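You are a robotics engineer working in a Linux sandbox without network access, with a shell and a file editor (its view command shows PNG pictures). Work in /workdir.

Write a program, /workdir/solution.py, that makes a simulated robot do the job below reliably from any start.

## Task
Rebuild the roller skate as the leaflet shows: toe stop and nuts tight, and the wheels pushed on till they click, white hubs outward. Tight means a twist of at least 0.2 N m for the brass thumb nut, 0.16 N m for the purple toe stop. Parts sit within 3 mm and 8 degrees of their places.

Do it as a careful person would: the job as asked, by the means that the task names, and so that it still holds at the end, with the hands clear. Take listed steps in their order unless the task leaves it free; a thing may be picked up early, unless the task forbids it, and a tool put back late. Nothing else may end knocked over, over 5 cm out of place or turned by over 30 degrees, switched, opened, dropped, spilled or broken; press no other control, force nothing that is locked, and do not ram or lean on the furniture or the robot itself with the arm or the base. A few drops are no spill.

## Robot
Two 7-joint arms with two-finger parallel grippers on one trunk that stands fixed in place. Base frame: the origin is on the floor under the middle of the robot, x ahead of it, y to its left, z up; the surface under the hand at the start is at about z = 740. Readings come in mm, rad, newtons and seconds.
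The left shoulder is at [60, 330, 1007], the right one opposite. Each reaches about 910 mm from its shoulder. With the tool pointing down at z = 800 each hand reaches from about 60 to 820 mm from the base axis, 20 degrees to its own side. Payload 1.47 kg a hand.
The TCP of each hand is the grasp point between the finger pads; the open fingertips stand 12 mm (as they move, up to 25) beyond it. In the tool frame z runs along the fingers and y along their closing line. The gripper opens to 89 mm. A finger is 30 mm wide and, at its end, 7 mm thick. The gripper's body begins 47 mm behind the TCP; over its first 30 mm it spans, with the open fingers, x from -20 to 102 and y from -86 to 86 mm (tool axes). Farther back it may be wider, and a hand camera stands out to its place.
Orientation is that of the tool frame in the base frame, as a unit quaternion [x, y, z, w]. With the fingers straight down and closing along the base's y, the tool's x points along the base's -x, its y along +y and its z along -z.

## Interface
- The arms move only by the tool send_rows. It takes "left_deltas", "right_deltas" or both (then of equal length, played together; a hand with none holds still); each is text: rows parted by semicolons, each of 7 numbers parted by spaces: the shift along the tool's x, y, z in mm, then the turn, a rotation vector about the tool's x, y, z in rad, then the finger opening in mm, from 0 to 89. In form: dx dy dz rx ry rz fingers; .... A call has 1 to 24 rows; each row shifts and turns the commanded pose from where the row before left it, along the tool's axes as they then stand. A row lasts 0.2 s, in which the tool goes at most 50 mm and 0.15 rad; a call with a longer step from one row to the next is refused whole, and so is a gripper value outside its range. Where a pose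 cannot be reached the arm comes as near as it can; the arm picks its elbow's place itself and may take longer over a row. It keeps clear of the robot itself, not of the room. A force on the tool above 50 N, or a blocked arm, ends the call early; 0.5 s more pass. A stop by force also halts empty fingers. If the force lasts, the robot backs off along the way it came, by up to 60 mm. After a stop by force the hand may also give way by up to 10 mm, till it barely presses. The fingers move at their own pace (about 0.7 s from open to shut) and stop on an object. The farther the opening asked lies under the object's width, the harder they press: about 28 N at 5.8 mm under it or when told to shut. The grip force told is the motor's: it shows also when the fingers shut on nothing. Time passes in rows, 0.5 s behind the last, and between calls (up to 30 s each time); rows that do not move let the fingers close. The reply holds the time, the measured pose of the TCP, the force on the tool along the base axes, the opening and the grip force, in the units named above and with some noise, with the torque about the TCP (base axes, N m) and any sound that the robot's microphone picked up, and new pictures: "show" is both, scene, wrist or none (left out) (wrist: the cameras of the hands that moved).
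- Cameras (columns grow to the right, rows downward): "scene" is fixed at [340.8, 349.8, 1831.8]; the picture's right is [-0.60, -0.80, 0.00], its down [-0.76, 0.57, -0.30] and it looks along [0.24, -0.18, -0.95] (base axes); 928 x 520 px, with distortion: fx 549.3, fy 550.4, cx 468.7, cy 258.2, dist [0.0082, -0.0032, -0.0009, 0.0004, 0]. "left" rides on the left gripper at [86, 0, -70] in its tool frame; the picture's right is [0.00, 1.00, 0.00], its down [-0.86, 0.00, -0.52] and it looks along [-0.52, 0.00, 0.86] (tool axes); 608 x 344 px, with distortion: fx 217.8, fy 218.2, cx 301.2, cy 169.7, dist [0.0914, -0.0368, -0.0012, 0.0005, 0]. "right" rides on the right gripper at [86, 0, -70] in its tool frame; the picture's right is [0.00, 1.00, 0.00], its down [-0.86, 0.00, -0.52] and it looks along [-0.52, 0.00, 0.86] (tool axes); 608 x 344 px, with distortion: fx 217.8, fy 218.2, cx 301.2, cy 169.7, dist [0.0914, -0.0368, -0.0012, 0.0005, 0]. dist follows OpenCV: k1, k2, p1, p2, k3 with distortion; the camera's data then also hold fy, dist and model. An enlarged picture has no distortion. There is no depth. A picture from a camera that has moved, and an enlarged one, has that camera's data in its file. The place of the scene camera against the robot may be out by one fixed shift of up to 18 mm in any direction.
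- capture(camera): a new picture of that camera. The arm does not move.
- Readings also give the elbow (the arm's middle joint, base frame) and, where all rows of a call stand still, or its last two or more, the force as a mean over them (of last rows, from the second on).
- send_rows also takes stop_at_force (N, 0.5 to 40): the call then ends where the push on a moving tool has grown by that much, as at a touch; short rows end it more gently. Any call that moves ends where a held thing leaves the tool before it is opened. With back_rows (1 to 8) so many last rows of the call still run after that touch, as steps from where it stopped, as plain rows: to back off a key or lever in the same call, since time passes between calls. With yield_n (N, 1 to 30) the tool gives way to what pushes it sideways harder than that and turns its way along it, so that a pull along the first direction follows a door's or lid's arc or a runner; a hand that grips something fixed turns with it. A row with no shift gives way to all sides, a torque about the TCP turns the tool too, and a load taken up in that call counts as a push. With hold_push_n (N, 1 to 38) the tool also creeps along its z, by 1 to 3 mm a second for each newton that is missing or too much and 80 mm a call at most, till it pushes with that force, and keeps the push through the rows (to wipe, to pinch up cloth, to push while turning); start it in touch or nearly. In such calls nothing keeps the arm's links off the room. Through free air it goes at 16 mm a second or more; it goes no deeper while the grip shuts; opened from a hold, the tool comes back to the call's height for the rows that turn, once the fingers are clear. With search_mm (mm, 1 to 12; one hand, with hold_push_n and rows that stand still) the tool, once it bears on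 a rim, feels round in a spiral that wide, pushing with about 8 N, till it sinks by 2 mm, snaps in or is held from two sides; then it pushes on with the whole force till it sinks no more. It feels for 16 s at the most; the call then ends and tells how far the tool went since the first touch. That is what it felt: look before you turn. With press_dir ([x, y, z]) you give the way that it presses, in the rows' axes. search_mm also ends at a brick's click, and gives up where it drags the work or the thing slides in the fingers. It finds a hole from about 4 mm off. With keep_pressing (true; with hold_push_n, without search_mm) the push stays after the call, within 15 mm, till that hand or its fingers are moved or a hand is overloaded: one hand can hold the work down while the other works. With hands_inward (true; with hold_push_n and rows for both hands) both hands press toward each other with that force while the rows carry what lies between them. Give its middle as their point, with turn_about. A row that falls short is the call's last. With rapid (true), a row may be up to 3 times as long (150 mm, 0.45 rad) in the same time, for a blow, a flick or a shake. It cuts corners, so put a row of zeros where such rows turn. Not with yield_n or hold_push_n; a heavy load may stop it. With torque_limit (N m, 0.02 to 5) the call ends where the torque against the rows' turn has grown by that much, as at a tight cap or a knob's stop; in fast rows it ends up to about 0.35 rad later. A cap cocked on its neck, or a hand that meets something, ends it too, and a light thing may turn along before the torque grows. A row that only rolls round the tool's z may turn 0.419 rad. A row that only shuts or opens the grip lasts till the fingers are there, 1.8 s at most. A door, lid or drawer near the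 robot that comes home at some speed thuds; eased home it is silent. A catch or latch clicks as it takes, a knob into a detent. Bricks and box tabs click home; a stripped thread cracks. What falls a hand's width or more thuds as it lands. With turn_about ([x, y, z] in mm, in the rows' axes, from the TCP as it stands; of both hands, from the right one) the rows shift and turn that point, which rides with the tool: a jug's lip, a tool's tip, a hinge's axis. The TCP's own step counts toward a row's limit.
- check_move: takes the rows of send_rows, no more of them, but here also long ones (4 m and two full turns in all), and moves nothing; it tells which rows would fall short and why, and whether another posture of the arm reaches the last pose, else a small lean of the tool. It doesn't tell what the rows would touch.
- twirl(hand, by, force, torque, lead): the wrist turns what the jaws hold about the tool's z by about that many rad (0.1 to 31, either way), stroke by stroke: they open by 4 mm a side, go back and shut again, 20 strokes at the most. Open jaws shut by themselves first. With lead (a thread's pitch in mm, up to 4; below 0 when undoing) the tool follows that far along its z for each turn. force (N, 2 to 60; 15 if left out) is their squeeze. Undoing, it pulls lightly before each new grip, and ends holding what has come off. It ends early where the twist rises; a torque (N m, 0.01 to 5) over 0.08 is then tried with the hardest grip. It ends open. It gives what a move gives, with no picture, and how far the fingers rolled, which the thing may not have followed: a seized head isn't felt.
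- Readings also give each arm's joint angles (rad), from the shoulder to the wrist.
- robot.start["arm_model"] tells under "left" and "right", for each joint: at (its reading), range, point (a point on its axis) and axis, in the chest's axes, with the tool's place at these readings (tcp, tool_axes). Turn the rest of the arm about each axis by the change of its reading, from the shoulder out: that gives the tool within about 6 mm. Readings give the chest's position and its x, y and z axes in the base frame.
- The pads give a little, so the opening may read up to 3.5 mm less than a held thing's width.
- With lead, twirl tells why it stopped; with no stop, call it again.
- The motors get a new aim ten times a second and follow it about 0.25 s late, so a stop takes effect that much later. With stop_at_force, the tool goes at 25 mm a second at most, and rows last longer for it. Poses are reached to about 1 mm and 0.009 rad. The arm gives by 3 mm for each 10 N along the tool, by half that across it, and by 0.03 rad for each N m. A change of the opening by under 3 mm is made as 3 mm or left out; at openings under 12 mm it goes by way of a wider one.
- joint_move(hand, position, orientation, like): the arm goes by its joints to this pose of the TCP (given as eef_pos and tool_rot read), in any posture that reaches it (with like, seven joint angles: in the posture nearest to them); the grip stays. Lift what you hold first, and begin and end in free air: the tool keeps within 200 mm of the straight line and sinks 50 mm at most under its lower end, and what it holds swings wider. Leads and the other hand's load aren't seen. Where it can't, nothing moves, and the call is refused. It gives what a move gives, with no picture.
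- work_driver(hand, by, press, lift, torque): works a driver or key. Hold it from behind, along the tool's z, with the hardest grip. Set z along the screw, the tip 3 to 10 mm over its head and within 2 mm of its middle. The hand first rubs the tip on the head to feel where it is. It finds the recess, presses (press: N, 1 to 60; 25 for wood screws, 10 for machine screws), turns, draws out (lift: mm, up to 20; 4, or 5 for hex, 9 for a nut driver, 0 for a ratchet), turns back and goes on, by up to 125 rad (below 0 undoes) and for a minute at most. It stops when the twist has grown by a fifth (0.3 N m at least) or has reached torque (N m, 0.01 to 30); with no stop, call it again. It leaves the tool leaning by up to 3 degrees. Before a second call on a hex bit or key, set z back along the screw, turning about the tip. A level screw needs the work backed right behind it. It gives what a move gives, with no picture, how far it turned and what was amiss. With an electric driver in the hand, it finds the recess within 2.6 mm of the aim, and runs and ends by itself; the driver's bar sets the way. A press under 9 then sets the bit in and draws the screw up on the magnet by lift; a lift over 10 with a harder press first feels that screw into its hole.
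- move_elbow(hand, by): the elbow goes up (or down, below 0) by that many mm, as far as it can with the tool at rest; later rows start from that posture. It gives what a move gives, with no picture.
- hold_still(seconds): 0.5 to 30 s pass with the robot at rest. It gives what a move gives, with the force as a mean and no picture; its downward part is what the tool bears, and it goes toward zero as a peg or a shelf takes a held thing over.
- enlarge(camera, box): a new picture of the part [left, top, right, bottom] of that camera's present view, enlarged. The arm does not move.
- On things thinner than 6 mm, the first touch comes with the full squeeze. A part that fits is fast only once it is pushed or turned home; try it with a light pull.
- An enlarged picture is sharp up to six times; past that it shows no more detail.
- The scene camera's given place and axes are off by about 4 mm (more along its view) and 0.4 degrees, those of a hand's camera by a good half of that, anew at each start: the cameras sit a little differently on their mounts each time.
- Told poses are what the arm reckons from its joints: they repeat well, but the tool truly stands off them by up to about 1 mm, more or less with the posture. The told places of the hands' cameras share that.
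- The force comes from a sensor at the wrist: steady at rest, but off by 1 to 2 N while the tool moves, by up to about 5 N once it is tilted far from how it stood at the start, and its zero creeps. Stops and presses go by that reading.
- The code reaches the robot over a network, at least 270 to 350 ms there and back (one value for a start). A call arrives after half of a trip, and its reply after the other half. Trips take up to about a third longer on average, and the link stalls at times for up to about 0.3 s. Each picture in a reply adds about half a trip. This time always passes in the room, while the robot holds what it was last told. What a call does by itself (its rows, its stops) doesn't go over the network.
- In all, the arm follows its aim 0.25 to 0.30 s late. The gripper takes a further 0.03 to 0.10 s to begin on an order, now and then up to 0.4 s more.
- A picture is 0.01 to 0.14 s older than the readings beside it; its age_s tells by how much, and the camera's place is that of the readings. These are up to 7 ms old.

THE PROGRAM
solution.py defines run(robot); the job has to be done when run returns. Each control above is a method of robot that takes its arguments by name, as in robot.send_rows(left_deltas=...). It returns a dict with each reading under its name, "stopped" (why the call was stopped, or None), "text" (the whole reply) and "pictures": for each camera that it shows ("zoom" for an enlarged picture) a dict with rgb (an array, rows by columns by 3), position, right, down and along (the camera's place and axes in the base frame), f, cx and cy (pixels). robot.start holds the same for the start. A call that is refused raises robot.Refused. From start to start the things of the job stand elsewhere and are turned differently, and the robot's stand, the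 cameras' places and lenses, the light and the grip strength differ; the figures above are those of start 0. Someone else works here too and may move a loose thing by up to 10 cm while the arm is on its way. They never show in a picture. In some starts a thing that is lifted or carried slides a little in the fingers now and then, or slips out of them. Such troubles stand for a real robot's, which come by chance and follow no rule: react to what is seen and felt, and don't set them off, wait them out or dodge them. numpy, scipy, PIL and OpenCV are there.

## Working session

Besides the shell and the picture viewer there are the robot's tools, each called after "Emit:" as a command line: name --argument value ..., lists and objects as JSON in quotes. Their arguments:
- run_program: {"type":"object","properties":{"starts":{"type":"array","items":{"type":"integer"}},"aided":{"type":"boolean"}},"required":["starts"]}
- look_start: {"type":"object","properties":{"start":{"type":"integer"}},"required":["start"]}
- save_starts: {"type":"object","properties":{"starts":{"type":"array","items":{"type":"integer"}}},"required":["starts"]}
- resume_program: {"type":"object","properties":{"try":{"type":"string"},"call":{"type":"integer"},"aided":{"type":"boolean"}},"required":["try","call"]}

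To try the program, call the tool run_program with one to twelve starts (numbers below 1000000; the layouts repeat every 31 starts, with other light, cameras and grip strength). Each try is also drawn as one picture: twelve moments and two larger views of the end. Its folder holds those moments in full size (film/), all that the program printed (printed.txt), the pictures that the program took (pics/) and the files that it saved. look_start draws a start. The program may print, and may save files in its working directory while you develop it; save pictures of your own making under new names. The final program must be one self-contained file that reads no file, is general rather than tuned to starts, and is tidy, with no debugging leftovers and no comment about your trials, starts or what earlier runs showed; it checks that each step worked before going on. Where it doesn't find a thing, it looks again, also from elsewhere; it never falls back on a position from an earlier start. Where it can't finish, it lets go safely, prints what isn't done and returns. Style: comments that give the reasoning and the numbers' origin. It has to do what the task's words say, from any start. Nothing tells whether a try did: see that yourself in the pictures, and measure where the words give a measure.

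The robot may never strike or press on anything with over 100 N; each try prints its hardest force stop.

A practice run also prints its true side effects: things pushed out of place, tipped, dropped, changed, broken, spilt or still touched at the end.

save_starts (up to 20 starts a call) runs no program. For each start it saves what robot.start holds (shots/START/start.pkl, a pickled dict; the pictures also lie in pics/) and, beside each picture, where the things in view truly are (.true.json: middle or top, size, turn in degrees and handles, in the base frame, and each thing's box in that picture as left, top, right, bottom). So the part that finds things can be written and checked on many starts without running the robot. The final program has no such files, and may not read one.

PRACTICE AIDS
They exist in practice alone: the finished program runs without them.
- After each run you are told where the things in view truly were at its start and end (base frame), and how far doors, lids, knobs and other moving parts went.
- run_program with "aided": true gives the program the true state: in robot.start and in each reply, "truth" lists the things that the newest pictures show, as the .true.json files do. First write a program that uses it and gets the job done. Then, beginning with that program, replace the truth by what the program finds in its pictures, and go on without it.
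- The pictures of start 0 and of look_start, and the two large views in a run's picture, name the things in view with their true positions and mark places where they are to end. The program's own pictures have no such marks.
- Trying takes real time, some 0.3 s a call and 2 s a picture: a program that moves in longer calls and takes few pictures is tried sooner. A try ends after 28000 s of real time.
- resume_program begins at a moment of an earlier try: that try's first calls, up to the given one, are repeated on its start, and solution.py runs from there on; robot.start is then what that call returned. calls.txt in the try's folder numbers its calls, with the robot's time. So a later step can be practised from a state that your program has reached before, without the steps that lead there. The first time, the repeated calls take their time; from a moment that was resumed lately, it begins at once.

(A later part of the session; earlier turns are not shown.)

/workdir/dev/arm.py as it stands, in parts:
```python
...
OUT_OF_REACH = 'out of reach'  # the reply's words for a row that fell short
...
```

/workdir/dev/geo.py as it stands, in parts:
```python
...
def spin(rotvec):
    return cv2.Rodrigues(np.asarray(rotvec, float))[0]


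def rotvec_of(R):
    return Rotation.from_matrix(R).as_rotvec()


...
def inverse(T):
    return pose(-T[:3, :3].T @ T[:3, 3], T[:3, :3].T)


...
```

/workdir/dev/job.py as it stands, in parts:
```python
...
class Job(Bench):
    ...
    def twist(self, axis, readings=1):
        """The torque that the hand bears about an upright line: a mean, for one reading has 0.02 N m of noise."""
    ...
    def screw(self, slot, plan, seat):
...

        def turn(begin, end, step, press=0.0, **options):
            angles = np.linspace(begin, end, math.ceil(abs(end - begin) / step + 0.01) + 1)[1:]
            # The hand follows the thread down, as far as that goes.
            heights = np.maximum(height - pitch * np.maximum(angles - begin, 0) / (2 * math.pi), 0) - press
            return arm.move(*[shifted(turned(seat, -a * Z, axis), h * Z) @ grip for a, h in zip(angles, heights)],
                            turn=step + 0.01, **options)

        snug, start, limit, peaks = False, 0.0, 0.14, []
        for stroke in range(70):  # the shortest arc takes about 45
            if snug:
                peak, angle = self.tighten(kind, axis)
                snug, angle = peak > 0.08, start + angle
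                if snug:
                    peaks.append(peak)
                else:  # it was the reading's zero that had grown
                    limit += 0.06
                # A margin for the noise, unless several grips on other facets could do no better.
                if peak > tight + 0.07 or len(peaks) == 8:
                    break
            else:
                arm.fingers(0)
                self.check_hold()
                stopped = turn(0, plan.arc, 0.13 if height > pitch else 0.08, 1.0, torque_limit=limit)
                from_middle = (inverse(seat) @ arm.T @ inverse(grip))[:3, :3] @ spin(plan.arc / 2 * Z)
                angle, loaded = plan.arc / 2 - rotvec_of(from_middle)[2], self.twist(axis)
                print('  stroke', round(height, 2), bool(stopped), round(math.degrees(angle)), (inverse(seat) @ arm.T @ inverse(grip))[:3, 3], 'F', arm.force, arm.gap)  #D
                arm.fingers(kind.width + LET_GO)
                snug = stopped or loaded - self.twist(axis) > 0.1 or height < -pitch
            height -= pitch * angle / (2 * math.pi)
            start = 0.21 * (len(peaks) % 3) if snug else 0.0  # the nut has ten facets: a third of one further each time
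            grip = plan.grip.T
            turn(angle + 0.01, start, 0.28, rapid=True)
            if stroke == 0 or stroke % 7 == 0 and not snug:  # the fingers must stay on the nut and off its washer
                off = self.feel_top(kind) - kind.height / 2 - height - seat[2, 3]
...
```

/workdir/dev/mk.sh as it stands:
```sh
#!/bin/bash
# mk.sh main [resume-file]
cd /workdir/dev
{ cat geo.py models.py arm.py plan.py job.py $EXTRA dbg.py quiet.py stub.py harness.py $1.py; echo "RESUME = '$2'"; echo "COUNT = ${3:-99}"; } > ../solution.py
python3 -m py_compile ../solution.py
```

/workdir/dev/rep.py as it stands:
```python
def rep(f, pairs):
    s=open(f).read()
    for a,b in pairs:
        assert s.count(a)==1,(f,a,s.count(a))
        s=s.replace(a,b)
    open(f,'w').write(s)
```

```bash
cd /workdir/dev; for r in ../runs/059_*; do echo "$r: $(tail -1 $r/printed.txt | cut -c1-100) | tw $(grep -E 'tightened' $r/log.txt | awk '$2>0.2{printf "%s ", $2}') | oor $(grep -c 'out of reach' $r/log.txt)"; done; cat plan.py | sed -n 1,260p | grep -v '#D$'
```

```text
../runs/059_start111: Done: the skate is rebuilt. | tw 0.804 0.208 0.302 0.265 0.362  | oor 18
../runs/059_start112: Done: the skate is rebuilt. | tw 0.483 0.237 0.34 0.242 0.262 0.357  | oor 0
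../runs/059_start113: Done: the skate is rebuilt. | tw 0.686 0.253 0.36 0.269 0.311  | oor 0
../runs/059_start114: Done: the skate is rebuilt. | tw 0.663 0.269 0.318 0.297  | oor 0
../runs/059_start115: Done: the skate is rebuilt. | tw 0.895 0.282 0.269 0.272  | oor 1
../runs/059_start116: Done: the skate is rebuilt. | tw 0.462 0.298 0.315  | oor 0
../runs/059_start117: Done: the skate is rebuilt. | tw 0.527 0.321 0.325  | oor 0
../runs/059_start124: Done: the skate is rebuilt. | tw 0.286 0.303 0.261 0.287  | oor 0
../runs/059_start125: Done: the skate is rebuilt. | tw 0.636 0.317 0.339  | oor 0
../runs/059_start126: Done: the skate is rebuilt. | tw 0.73 0.252 0.325 0.276  | oor 0
../runs/059_start127: Done: the skate is rebuilt. | tw 0.277 0.234 0.267 0.26 0.305 0.271  | oor 0
../runs/059_start128: Done: the skate is rebuilt. | tw 0.296 0.347 0.273  | oor 0


# ---------------------------------------------------------------- grips and places

Grip = collections.namedtuple('Grip', 'cost T width')  # T is the tool's pose in the part's frame


def tilted(azimuth, tilt):
    """Fingers down, then leaning by `tilt` toward the camera's side, which lies along `azimuth`."""
    return spin(azimuth * Z) @ np.diag([1.0, -1, -1]) @ spin(tilt * Y)


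def pinch(cost, R, width, at=(0, 0, 0), past=0.0):
    """A grip with the fingertips some mm `past` the point `at`."""
    return Grip(cost, pose(at + (past - fingertip(width)) * R[:, 2], R), width)


def rim_grips(kind, low):
    """Across a part that lies flat, with the fingers' lowest corner `low` mm over its underside.

    Leaning gives the reach that the far kingpin needs; at about 40 degrees the camera looks straight down.
    """
    return [pinch(((tilt - 38) / 25) ** 2, R, kind.width, (tilt / 7.5 - 6, 0, low - kind.height / 2) + 15 * R[:, 0])
            for tilt in range(0, 51, 10) for R in [tilted(0, rad(tilt))]]


def tread_grips():
    """Across the tread from the white side, so that the push runs through the middle of the pads."""
    return [pinch(((tilt - 55) / 40) ** 2, tilted(0, -rad(tilt)), WHEEL.width, past=18)
            for tilt in (45, 55, 65, 77, 90)]


def axle_grips(leans, rolls, past, out=31.5, width=TRUCK.width):
    """On either end of the truck's tube, where the fingers pass its block and ring. Shallow ones cost more."""
    return [pinch(((lean - 10) / 30) ** 2 + min((roll / 35) ** 2, 2) + 12 / past - 0.75,
                  spin(rad(roll) * Y) @ tilted(-end * math.pi / 2, rad(lean)), width,
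                  AXLE + end * (out + min(abs(lean), 20) * past / 72) * Y, past)
            for end, lean, roll in itertools.product((-1, 1), leans, rolls)]


def all_round_grips(width, azimuth=0.0, past=0.0):
    """Across a ring or cylinder from every side, a little past its axis."""
    return [pinch(3.0, R, width, past=max(past, 5 * abs(R[0, 2])))
            for tilt in range(-180, 180, 10) for R in [tilted(azimuth, rad(tilt))]]


def pivot_grips():
    """On the pivot of a truck that lies upside down, with the fingers' lowest corner just short of its block."""
    return [pinch(3.0, R, 7.2, (36, 0, -6) + min(tilt / 2, 13) * R[:, 0]) for tilt in range(0, 61, 15)
            for azimuth in range(0, 360, 20) for R in [spin(math.pi * X) @ tilted(rad(azimuth), rad(tilt))]]


def face_grips(kind):
    """On the flat faces of a round part that lies on its side; the shallow ones get over low things beside it."""
    return [pinch(5 - past / 8, np.c_[side * Y, -side * Z, -X], kind.height, past=past)
            for side in (-1, 1) for past in (3, -5)]


def poke(tilt, lean):
    """The shut fingers with their lowest edge on a point. Leaning sideways, the hand gets best under an overhang."""
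    R = tilted(0, rad(tilt)) @ spin(rad(lean) * X)
    return pinch((tilt + abs(lean)) / 30, R, 0.0, R @ (np.sign(R[2].round(3)) * (15, 7.5, 0)))


# A washer stands free on its peg and overhangs its seat, so the fingers may reach below it. The others
# lie on the board and come to lie on something wider. The toe stop's cone ends 11.5 mm up.
GRIPS = {WASHER: rim_grips(WASHER, -2.5), ORANGE: rim_grips(ORANGE, 2.7), BLUE: rim_grips(BLUE, 2.7),
         NUT: rim_grips(NUT, 2.7), TOE_STOP: rim_grips(TOE_STOP, 12), WHEEL: tread_grips(),
         TRUCK: axle_grips(range(-10, 31, 10), range(-40, 41, 10), 16)}
# For parts that have been moved or dropped: more grips that can fit them, and some that can only shift them.
ROLLS, LEANS = range(-180, 180, 10), range(-30, 46, 15)
MORE_GRIPS = {kind: grips + all_round_grips(kind.width) for kind, grips in GRIPS.items()}
MORE_GRIPS[WASHER] += rim_grips(WASHER, 1.2)
MORE_GRIPS[TRUCK] = axle_grips([0], ROLLS, 3) + axle_grips(LEANS, ROLLS, 8) + axle_grips(LEANS, ROLLS, 14)
ODD_GRIPS = {kind: face_grips(kind) for kind in GRIPS}
# A truck also by its pivot or bare axle; by the very tips, where axle or tube lie flat on the top; and by its ring.
ODD_GRIPS[TRUCK] = pivot_grips() + axle_grips((0, 15), ROLLS, 8, 52.5, 7.6)
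ODD_GRIPS[TRUCK] += [grip for end in ((52.5, 7.6), ()) for grip in axle_grips([0], range(-180, 180, 5), 2, *end)]
ODD_GRIPS[TRUCK] += [grip for azimuth in (-20, 0, 20, 160, 180, 200) for grip in all_round_grips(29.2, rad(azimuth), 4)]
FINGERTIPS = [poke(tilt, lean) for tilt in (5, 25, 45, 58) for lean in (-35, 0, 35)]
TURN_STEP = rad(10)
TURNS = [pose(R=spin(k * TURN_STEP * Z)) for k in range(36)]
# The twist (N m) is the task's; pitch and length are measured.
Thread = collections.namedtuple('Thread', 'twist pitch length')
THREADS = {NUT: Thread(0.2, 1.5, 8.7), TOE_STOP: Thread(0.16, 1.8, 7.3)}
SPREAD = 20.0   # how much wider than a part the fingers come at it
LET_GO = 11.0   # and how much wider they leave it, where there is less room


def drawn_back(kind, T):
    """The shift that frees open fingers at T, if one of them may lie under the part; else they just rise."""
    return -20 * T[:3, 2] * (kind is TRUCK or abs(T[2, 1]) > 0.3)


def turns_of(kind):
    """The turns about its own axis that leave a part as it was."""
    return TURNS[:1] if kind is TRUCK else TURNS


def ups_within_reach(grip):
    """Directions in a part's frame that can point up while this grip holds it over a top, the most upright first."""
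    ups = [spin(rad(angle) * Y)[:, 2] for angle in sorted(range(-165, 181, 15), key=abs)]
    return [up for up in ups if grip.T[:3, 2] @ up < -0.6] or ups


def awkwardness(up):
    """The cost of letting a part go with this direction up; from 30 degrees or less it still settles upright."""
    return (math.acos(min(up[2], 1)) / rad(15)) ** 2


class Part:
    """T is None while the part is in a hand or missing; it is then looked for from its `last` pose outward."""

    def __init__(self, kind, T):
        self.kind, self.T, self.last, self.slot = kind, T, T, None

    def solids(self):
        return self.kind.shape.placed(self.T)


class Slot:
    """A part's place on its `host` (the skate, or the truck in another slot), and the pin it slides onto.

    T is the seated part's pose on the host; it comes in along its own z and meets the pin `entry` mm before.
    """

    def __init__(self, name, kind, T, entry, host=None):
        self.name, self.kind, self.T, self.entry, self.host = f'{name} {kind.name}'.strip(), kind, T, entry, host
        self.part, self.fitter, self.fast = None, None, False  # fast: felt to be tight, or heard to click
        radius, flat = {TOE_STOP: (4.0, 3.0), WHEEL: (3.8, 3.0)}.get(kind, (4.87, 4.0))
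        end = entry - kind.height / 2
        self.pin = Shape([post(radius, end - 11, end - 1.3), post(flat, end - 2, end, drawn=False)],
                         [(0, 0, end, flat)])
        self.pin_end = np.array([0, 0, end])


def leaflet():
    """The slots in the leaflet's order. Within a step the far one comes first, while the way to it is free."""
    slots = [Slot('', TOE_STOP, pose((STUD_X, 0, BOSS_TOP + TOE_STOP.height / 2)), STUD_TOP - BOSS_TOP)]
    z = SEAT_TOP
    for layer, kind in (('lower ', WASHER), ('', ORANGE), ('', TRUCK), ('', BLUE), ('upper ', WASHER), ('', NUT)):
        for end, yaw in (('rear', 0), ('front', math.pi)):  # both pivots point away from the skate's middle
            slots.append(Slot(layer + end, kind, pose((KINGPIN_X[end], 0, z + kind.height / 2), spin(yaw * Z)),
                              KINGPIN_TOP - z))
        z += kind.height
    for truck in [s for s in slots if s.kind is TRUCK]:
        for side in (1, -1):
            T = pose((AXLE_X, side * (WHEEL_SEAT + WHEEL.height / 2), AXLE_Z), frame(side * Y))
            hand = 'left' if side * truck.T[1, 1] > 0 else 'right'
            slots.append(Slot(f'{truck.name.split()[0]} {hand}', WHEEL, T, AXLE_END - WHEEL_SEAT, truck))
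    return slots


@functools.cache
def hand_points(narrow, wide):
    """Points on the hand with its fingers at two openings, and the room that each of them needs.

    Errors are about 1 mm at the fingertips and grow toward the wrist, whose outline is known less well.
    """
    points = np.concatenate([skin(finger_solids(narrow)[::4], 7), skin(finger_solids(wide)[::4], 7),
                             skin(finger_solids(wide), 16), skin(HAND_BODY, 24)])
    return points, 1 + 0.06 * np.maximum(fingertip(wide) - 15 - points[:, 2], 0)


class Planner:
    """Rates tool poses for one arm among the given solids: the lower the better, inf if impossible."""

    def __init__(self, arm, solids, outward):
        self.arm, self.solids, self.outward = arm, solids, outward
        reach = np.array([np.abs(s.T[:3, :3]) @ s.half for s in solids])
        middles = np.array([s.T[:3, 3] for s in solids])
        self.lows, self.highs = middles - reach, middles + reach

    def strain(self, poses):
        """The cost of reaching each pose, and the elbow's and the wrist's place there."""
        chain = self.arm.chain
        q, miss = chain.solve(poses)
        joints = chain.forward(q)[1]
        spare = chain.length - np.linalg.norm(joints[:, 4] - chain.shoulder, axis=1)
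        room = np.minimum(q - chain.low, chain.high - q).min(1)
        # The robot stalls when less than about 10 mm of stretch are left, and may flip a wrist that is straight.
        cost = (30 / np.maximum(spare, 1)) ** 2 + (0.25 / np.maximum(room, 0.01)) ** 2
        cost += 0.04 / (q[:, 5] ** 2 + 0.03) + 0.2 * (q[:, [2, 4]] ** 2).sum(1)
        return np.where((miss < 1) & (spare > 15) & (room > 0.12), cost, np.inf), joints[:, 3:5]

    def crowding(self, T, limbs, hand, way):
        """The cost of how near the hand comes to things at T, and on the way there (a list of shifts)."""
        local, needs = hand
        points = apply(T, local)
        # What stands behind the kit (the leaflet, leaning back) is not measured: keep out of there if possible.
        beyond = ((points - T[:3, 3]) @ (self.outward - 0.4 * Z)).max()
        radii, needs = np.r_[np.zeros(len(local)), np.full(5, 65)], np.r_[needs, np.full(5, 12)]
        points, ample = np.r_[points, np.linspace(*limbs, 5)], (radii + 4 * needs)[:, None]
        room = 4.0  # in units of the need; more than this counts as ample
        for shift in way:
            # Only points that come near a solid's bounding box are worth measuring.
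            lows, highs = points + shift - ample, points + shift + ample
            for k in np.flatnonzero(((self.lows < highs.max(0)) & (self.highs > lows.min(0))).all(1)):
                near = np.flatnonzero(lows[:, 2] < self.highs[k, 2])
                near = near[((lows[near] < self.highs[k]) & (highs[near] > self.lows[k])).all(1)]
                if len(near):
                    gaps = self.solids[k].distance(points[near] + shift) - radii[near]
                    room = min(room, (gaps / needs[near]).min())
                if room <= 1:
                    return np.inf
        return 3 / room ** 2 + max(0, beyond - 35) / 25

    def room_for(self, points):
        """How far these points are from the nearest solid, if that is under 10 mm."""
        near = ((self.lows < points.max(0) + 10) & (self.highs > points.min(0) - 10)).all(1)
        return min((self.solids[k].distance(points).min() for k in np.flatnonzero(near)), default=10.0)

    def table(self, stands, grips):
        """The tool's poses for each grip on the part in each of its `stands`, with their strains and limbs."""
        poses = np.array(stands)[None] @ np.array([grip.T for grip in grips])[:, None]
        costs, limbs = np.full(poses.shape[:2], np.inf), np.zeros(poses.shape[:2] + (2, 3))
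        down = poses[..., 2, 2] < 0.1  # no hand can come from below
        if down.any():
            costs[down], limbs[down] = self.strain(poses[down])
        return zip(grips, poses, costs, limbs)

    def best(self, kind, stands, grips, spread, way, extra=0.0):
        """For each grip the cheapest stand, as (cost, its index). `way` must be free, and its end in reach."""
        ends, found = self.table([shifted(T, way[-1]) for T in stands], grips), []
        for (grip, poses, costs, limbs), (_, _, end_costs, _) in zip(self.table(stands, grips), ends):
            best, hand = (np.inf, 0), hand_points(grip.width + 6, grip.width + spread)
            costs = costs + 0.3 * end_costs + extra
            for k in costs.argsort():
                if costs[k] + 0.8 >= best[0]:  # crowding adds 0.2 at the least, and seldom under 0.8
                    break
                back = drawn_back(kind, poses[k])
                shifts = [np.zeros(3)] * bool(back.any()) + [back + shift for shift in way]
                best = min(best, (costs[k] + self.crowding(poses[k], limbs[k], hand, shifts), k))
            found.append(best)
        return found

    def widest(self, stands, grips, way):
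        """For each grip the longest free arc round a thread, as (cost, its first stand's index, its angle)."""
        found = []
        for grip, poses, costs, limbs in self.table(stands, grips):
            hand, middle, ends = hand_points(grip.width + 6, grip.width + LET_GO), costs.argmin(), []
            for direction in (1, -1):
                n = -1
                while n < 10:  # 100 degrees either way: the last joint then stays well inside its range
                    k = (middle + direction * (n + 1)) % len(poses)
                    if costs[k] > 1.2 or self.crowding(poses[k], limbs[k], hand, way) > 3:
                        break
                    n += 1
                ends.append(n)
            arc, within = sum(ends) * TURN_STEP, (middle + np.arange(-ends[1], ends[0] + 1)) % len(poses)
            found.append((6 / arc + 4 * costs[within].mean(), within[-1], arc) if arc > 0.8 else (np.inf, 0, 0.0))
        return found
```

```bash
cd /workdir/dev; mkdir -p bak10; cp head.py geo.py models.py arm.py plan.py job.py run.py bak10/; cat main.py; cat > /tmp/p.py <<'EOF'
from rep import rep
rep('job.py', [
("""        snug, start, limit, peaks = False, 0.0, 0.14, []
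        for stroke in range(70):  # the shortest arc takes about 45
""", """        snug, start, arc, limit, peaks = False, 0.0, plan.arc, 0.14, []
        for stroke in range(90):  # the shortest arc takes about 60
"""),
("""                stopped = turn(0, plan.arc, 0.13 if height > pitch else 0.08, 1.0, torque_limit=limit)
                from_middle = (inverse(seat) @ arm.T @ inverse(grip))[:3, :3] @ spin(plan.arc / 2 * Z)
                angle, loaded = plan.arc / 2 - rotvec_of(from_middle)[2], self.twist(axis)
""", """                stopped = turn(0, arc, 0.13 if height > pitch else 0.08, 1.0, torque_limit=limit)
                from_middle = (inverse(seat) @ arm.T @ inverse(grip))[:3, :3] @ spin(arc / 2 * Z)
                angle, loaded = arc / 2 - rotvec_of(from_middle)[2], self.twist(axis)
                if stopped == OUT_OF_REACH:  # the arm has picked another posture than planned: shorter strokes
                    stopped, arc = None, max(angle - 0.1, 0.6)
"""),
])
EOF
PYTHONPATH=. python3 /tmp/p.py; grep -n 'plan.arc' job.py; ./mk.sh main ""; ls ../runs/059_start111/ck*
```

```text
def run(robot):
    RESUME = find_checkpoint(robot)
    job = restore(robot, RESUME) if RESUME else Job(Counting(robot, robot.start, 0))
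    try:
        if not RESUME:
            job.survey()
        for slot in job.slots:
            if not slot.part:
                checkpoint(job)
                job.fill(slot)
        checkpoint(job)
        job.inspect()
    except (Defeat, robot.Refused) as why:
        print('DEFEAT', why)
    finally:
        job.leave()
    print(f'Not done: {"; ".join(job.undone())}.' if job.undone() else 'Done: the skate is rebuilt.')
695:        snug, start, arc, limit, peaks = False, 0.0, plan.arc, 0.14, []
795:            print(f'== {slot.name}: {plan.arm.name} cost {plan.cost:.2f} from {part.T[:3, 3]} z {(plan.pick @ plan.grip.T)[:3, 2]} -> {(self.seat(slot) @ plan.place @ plan.grip.T)[:3, 2]} arc {math.degrees(plan.arc):.0f}')  #D
../runs/059_start111/ck1143.pkl
../runs/059_start111/ck1364.pkl
../runs/059_start111/ck1421.pkl
../runs/059_start111/ck1446.pkl
../runs/059_start111/ck1469.pkl
../runs/059_start111/ck1494.pkl
../runs/059_start111/ck26.pkl
../runs/059_start111/ck647.pkl
../runs/059_start111/ck664.pkl
../runs/059_start111/ck681.pkl
../runs/059_start111/ck697.pkl
../runs/059_start111/ck711.pkl
../runs/059_start111/ck786.pkl
../runs/059_start111/ck857.pkl
../runs/059_start111/ck872.pkl
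../runs/059_start111/ck888.pkl
../runs/059_start111/ck906.pkl
../runs/059_start111/ck922.pkl
```

Emit:
resume_program --try "059_start111" --call 26

```text
start 111: the program ran to its end; ended at 1319 s after 592 calls; force stops 1, the hardest at 50 N; side effects: none; picture: runs/060_start111/film.png
truly, at the start (base frame, mm): steel washer middle [692.0, 283.0, 760.0], turned -81.0 degrees; orange cushion middle [683.0, 337.0, 756.0], turned -81.0 degrees; blue cushion middle [674.0, 392.0, 755.0], turned -81.0 degrees; steel washer middle [666.0, 446.0, 760.0], turned -81.0 degrees; skate truck middle [561.0, 443.0, 773.0], turned 9.0 degrees; steel washer middle [716.0, -122.0, 760.0], turned -93.0 degrees; orange cushion middle [713.0, -177.0, 756.0], turned -93.0 degrees; blue cushion middle [711.0, -232.0, 755.0], turned -93.0 degrees; steel washer middle [708.0, -286.0, 760.0], turned -93.0 degrees; skate truck middle [604.0, -295.0, 773.0], turned -3.0 degrees; pink wheel middle [588.0, 264.0, 780.0], turned -58.0 degrees; pink wheel middle [578.0, 331.0, 780.0], turned -59.0 degrees; brass thumb nut middle [657.0, 503.0, 755.0], turned -81.0 degrees; pink wheel middle [611.0, -114.0, 780.0], turned -115.0 degrees; pink wheel middle [608.0, -182.0, 780.0], turned -115.0 degrees; brass thumb nut middle [705.0, -344.0, 755.0], turned -93.0 degrees
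truly, at the end (base frame, mm): steel washer middle [761.0, 110.0, 912.0], turned -54.0 degrees; orange cushion middle [760.0, 111.0, 921.0], turned -54.0 degrees; blue cushion middle [760.0, 110.0, 938.0], turned -15.0 degrees; steel washer middle [759.0, 110.0, 946.0], turned -6.0 degrees; skate truck middle [773.0, 110.0, 926.0], turned -3.0 degrees; steel washer middle [676.0, 110.0, 946.0], turned -40.0 degrees; orange cushion middle [676.0, 110.0, 921.0], turned -20.0 degrees; blue cushion middle [676.0, 111.0, 938.0], turned -97.0 degrees; steel washer middle [676.0, 110.0, 912.0], turned 1.0 degrees; skate truck middle [664.0, 110.0, 926.0], turned 179.0 degrees; pink wheel middle [588.0, 264.0, 780.0], turned 6.0 degrees; pink wheel middle [577.0, 331.0, 780.0], turned 3.0 degrees; brass thumb nut middle [760.0, 110.0, 954.0], turned -88.0 degrees; pink wheel middle [611.0, -114.0, 780.0], turned -121.0 degrees; pink wheel middle [608.0, -182.0, 780.0], turned -92.0 degrees; brass thumb nut middle [686.0, 136.0, 906.0], turned 139.0 degrees
NOTE resuming (np.float64(0.8384993783302653), '/workdir/runs/059_start111/ck26.pkl')
rear brass thumb nut: the fingers closed to 0.0 mm on the brass thumb nut; trying again
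front brass thumb nut: the brass thumb nut slipped out of the fingers; trying again
DEFEAT a brass thumb nut lies where the fingers cannot get at it
Not done: front brass thumb nut not fitted; rear left wheel not fitted; rear right wheel not fitted; front right wheel not fitted; front left wheel not fitted.
```

```bash
cd /workdir/dev; grep -n ' stroke' ../runs/060_start111/log.txt | head -8; awk '/== front brass/{f=1} f' ../runs/060_start111/log.txt | cut -c1-260 | head -90; ls ../runs/060_start111/ | tail -30
```

```text
20:  stroke 7.3 False 55 [-0.11 -0.42  7.47] F [ 1.  -2.6  5.8] 37.6
34:  stroke 7.03 False 49 [-0.24 -0.38  7.15] F [ 0.8 -1.5  3.1] 37.6
39:  stroke 6.78 False 49 [-0.6  -0.    6.45] F [ 1.6 -1.5  2.7] 38.1
44:  stroke 6.53 False 49 [-0.41 -0.09  6.48] F [ 1.2 -1.2  4. ] 38.1
49:  stroke 6.29 False 49 [-0.07 -0.14  5.86] F [ 1.5 -1.7  3.4] 37.6
54:  stroke 6.04 False 49 [-0.3   0.25  6.45] F [ 0.5 -1.4  4. ] 37.2
59:  stroke 5.8 False 49 [-0.02 -0.06  5.75] F [-0.5 -1.6  3. ] 37.2
64:  stroke 5.55 False 49 [-0.37 -0.23  6.09] F [ 0.7 -1.2  5.4] 37.6
== front brass thumb nut: right cost 6.55 from [ 704.59 -344.41  756.35] z [ 0.35  0.54 -0.77] -> [ 0.11  0.63 -0.77] arc 90
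1246.9 l move<rise<use p[ 740.   116.2 1045.6] F[ 0.7 -0.6  0.3] M[0.06 0.09 0.03] g36.7 q0.2 0.5 0.2 1.3 -0.4 0.9 0.7
1250.0 l swing<park<use p[ 437.3  516.4 1109.8] F[ 0.  -0.4 -0.1] M[ 0.04 -0.02  0.  ] g36.7 q-0.4 -0.6 -0.0 2.3 -0.0 0.9 0.0
1252.8 r swing<take<attempt p[ 702.1 -348.1 1045.8] F[0.5 0.2 0.9] M[-0.09  0.1   0.05] g37.6 q-0.4 0.4 0.2 1.5 0.6 1.1 -1.5
1255.2 r move<take<attempt p[ 701.2 -348.8  846.5] F[0.7 0.4 0.5] M[-0.08  0.12  0.06] g45.5 q-0.4 0.6 0.3 1.7 0.8 0.7 -1.8
  pick brass thumb nut 0.67 (array([ 704.93, -344.4 ,  757.27]), array([0.34, 0.01, 0.92]), array([-0.,  0.,  0.]))
1259.6 r move<take<attempt p[ 702.2 -348.6  782.2] F[0.4 0.3 0.9] M[-0.1   0.1   0.04] g45.5 q-0.4 0.7 0.3 1.7 0.8 0.6 -1.9
1261.2 r fingers<take<attempt p[ 702.1 -348.4  782.4] F[0.6 0.8 0.9] M[-0.09  0.12  0.05] g26.4 q-0.4 0.7 0.3 1.7 0.8 0.6 -1.9
1267.2 r move<carry<slide_on p[ 671.9   82.5 1004.8] F[1.1 0.2 0.4] M[-0.1   0.14  0.12] g26.4 q0.2 0.7 0.4 1.3 0.4 0.8 -1.1
  held 0.65 [1.28 0.13 0.24] [0.   0.03 0.  ] slid 0.66 [1.36 0.11 1.24] [0.06 0.23 0.  ]
  host 0.67 [-1.81  1.68  0.09] pin 0.49 [-0.04 -0.53 -0.  ]
1270.6 r move<slide_on<attempt p[673.  102.5 995.4] F[1.  0.7 0.8] M[-0.18  0.14  0.11] g26.4 q0.2 0.7 0.4 1.2 0.4 0.8 -1.1
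1274.4 r press<slide_on<attempt p[674.6 103.7 993.1] F[1.1 0.4 0.6] M[-0.1   0.15  0.12] g0.0 q0.2 0.7 0.4 1.2 0.4 0.8 -1.1 the right tool went since the first touch: [1.3, 1.6, 0.6] stops so far: 1, the hardest at 50 N stopped in row 2 (right hand): the force
  felt 11.8 [ 0.74 -1.42 11.8 ]
front brass thumb nut: the brass thumb nut slipped out of the fingers; trying again
1275.9 r move<rise<use p[ 652.    87.6 1043.8] F[0.8 0.2 0. ] M[-0.06  0.09  0.1 ] g0.0 q0.2 0.6 0.4 1.3 0.4 0.9 -1.1 stops so far: 1, the hardest at 50 N
1279.2 r swing<park<use p[ 472.7 -412.1 1109.9] F[ 0.4 -0.2 -0.3] M[0.05 0.04 0.03] g0.0 q-0.2 -0.6 0.0 2.3 -0.0 0.9 0.0 stops so far: 1, the hardest at 50 N
1281.2 l swing<overlook<sightings p[ 674.   124.3 1045.1] F[ 0.2 -0.2 -0.3] M[ 0.    0.   -0.03] g36.7 q0.3 0.2 0.0 1.7 -0.0 0.8 0.0 stops so far: 1, the hardest at 50 N
1283.5 l fingers<overlook<sightings p[ 673.4  126.3 1046.3] F[ 0.5 -0.5 -0.1] M[ 0.05  0.03 -0.01] g88.4 q0.3 0.2 0.0 1.7 -0.0 0.8 -0.0 stops so far: 1, the hardest at 50 N
  wide brass thumb nut [718.44 108.3  902.93] [[676.0, 108.0, 955.0], [638.0, 108.0, 906.0], [718.0, 108.0, 906.0], [798.0, 108.0, 906.0]]
  stray 0.7 [686.08 134.75 904.67] [-0.22  0.12  0.97]
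1288.9 l move<measure<sightings p[ 543.   268.7 1045.7] F[ 0.8 -0.3  0.1] M[ 0.04  0.09 -0.02] g88.4 q0.2 -0.3 -0.1 2.3 0.1 0.7 -0.3 stops so far: 1, the hardest at 50 N
  two looks 0.37 [686.75 135.16 906.59] [ 0. -0.  1.] leaning 0.64 [686.61 134.79 906.47] [-0.06 -0.23  0.97]
  air 158.1
  room -0.8 True
DEFEAT a brass thumb nut lies where the fingers cannot get at it
1318.6 l swing<park<use p[ 437.2  515.9 1110.2] F[ 0.3 -0.8  0. ] M[0.1  0.02 0.03] g88.4 q-0.4 -0.6 -0.0 2.3 -0.0 0.9 0.0 stops so far: 1, the hardest at 50 N
Not done: front brass thumb nut not fitted; rear left wheel not fitted; rear right wheel not fitted; front right wheel not fitted; front left wheel not fitted.
v018_seated_rear_truck.pkl
v019_pick_truck.pkl
v020_sight_front_truck.pkl
v021_seated_front_truck.pkl
v022_pick_blue_cushion.pkl
v023_sight_rear_blue_cushion.pkl
v024_seated_rear_blue_cushion.pkl
v025_pick_blue_cushion.pkl
v026_sight_front_blue_cushion.pkl
v027_seated_front_blue_cushion.pkl
v028_pick_steel_washer.pkl
v029_sight_upper_rear_steel_washer.pkl
v030_seated_upper_rear_steel_washer.pkl
v031_pick_steel_washer.pkl
v032_sight_upper_front_steel_washer.pkl
v033_seated_upper_front_steel_washer.pkl
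v034_pick_brass_thumb_nut.pkl
v035_wide_brass_thumb_nut.pkl
v036_stray_brass_thumb_nut.pkl
v037_stray2_brass_thumb_nut.pkl
v038_stray2_brass_thumb_nut.pkl
v039_pick_brass_thumb_nut.pkl
v040_sight_rear_brass_thumb_nut.pkl
v041_seated_rear_brass_thumb_nut.pkl
v042_pick_brass_thumb_nut.pkl
v043_sight_front_brass_thumb_nut.pkl
v044_wide_brass_thumb_nut.pkl
v045_stray_brass_thumb_nut.pkl
v046_stray2_brass_thumb_nut.pkl
v047_stray2_brass_thumb_nut.pkl
```

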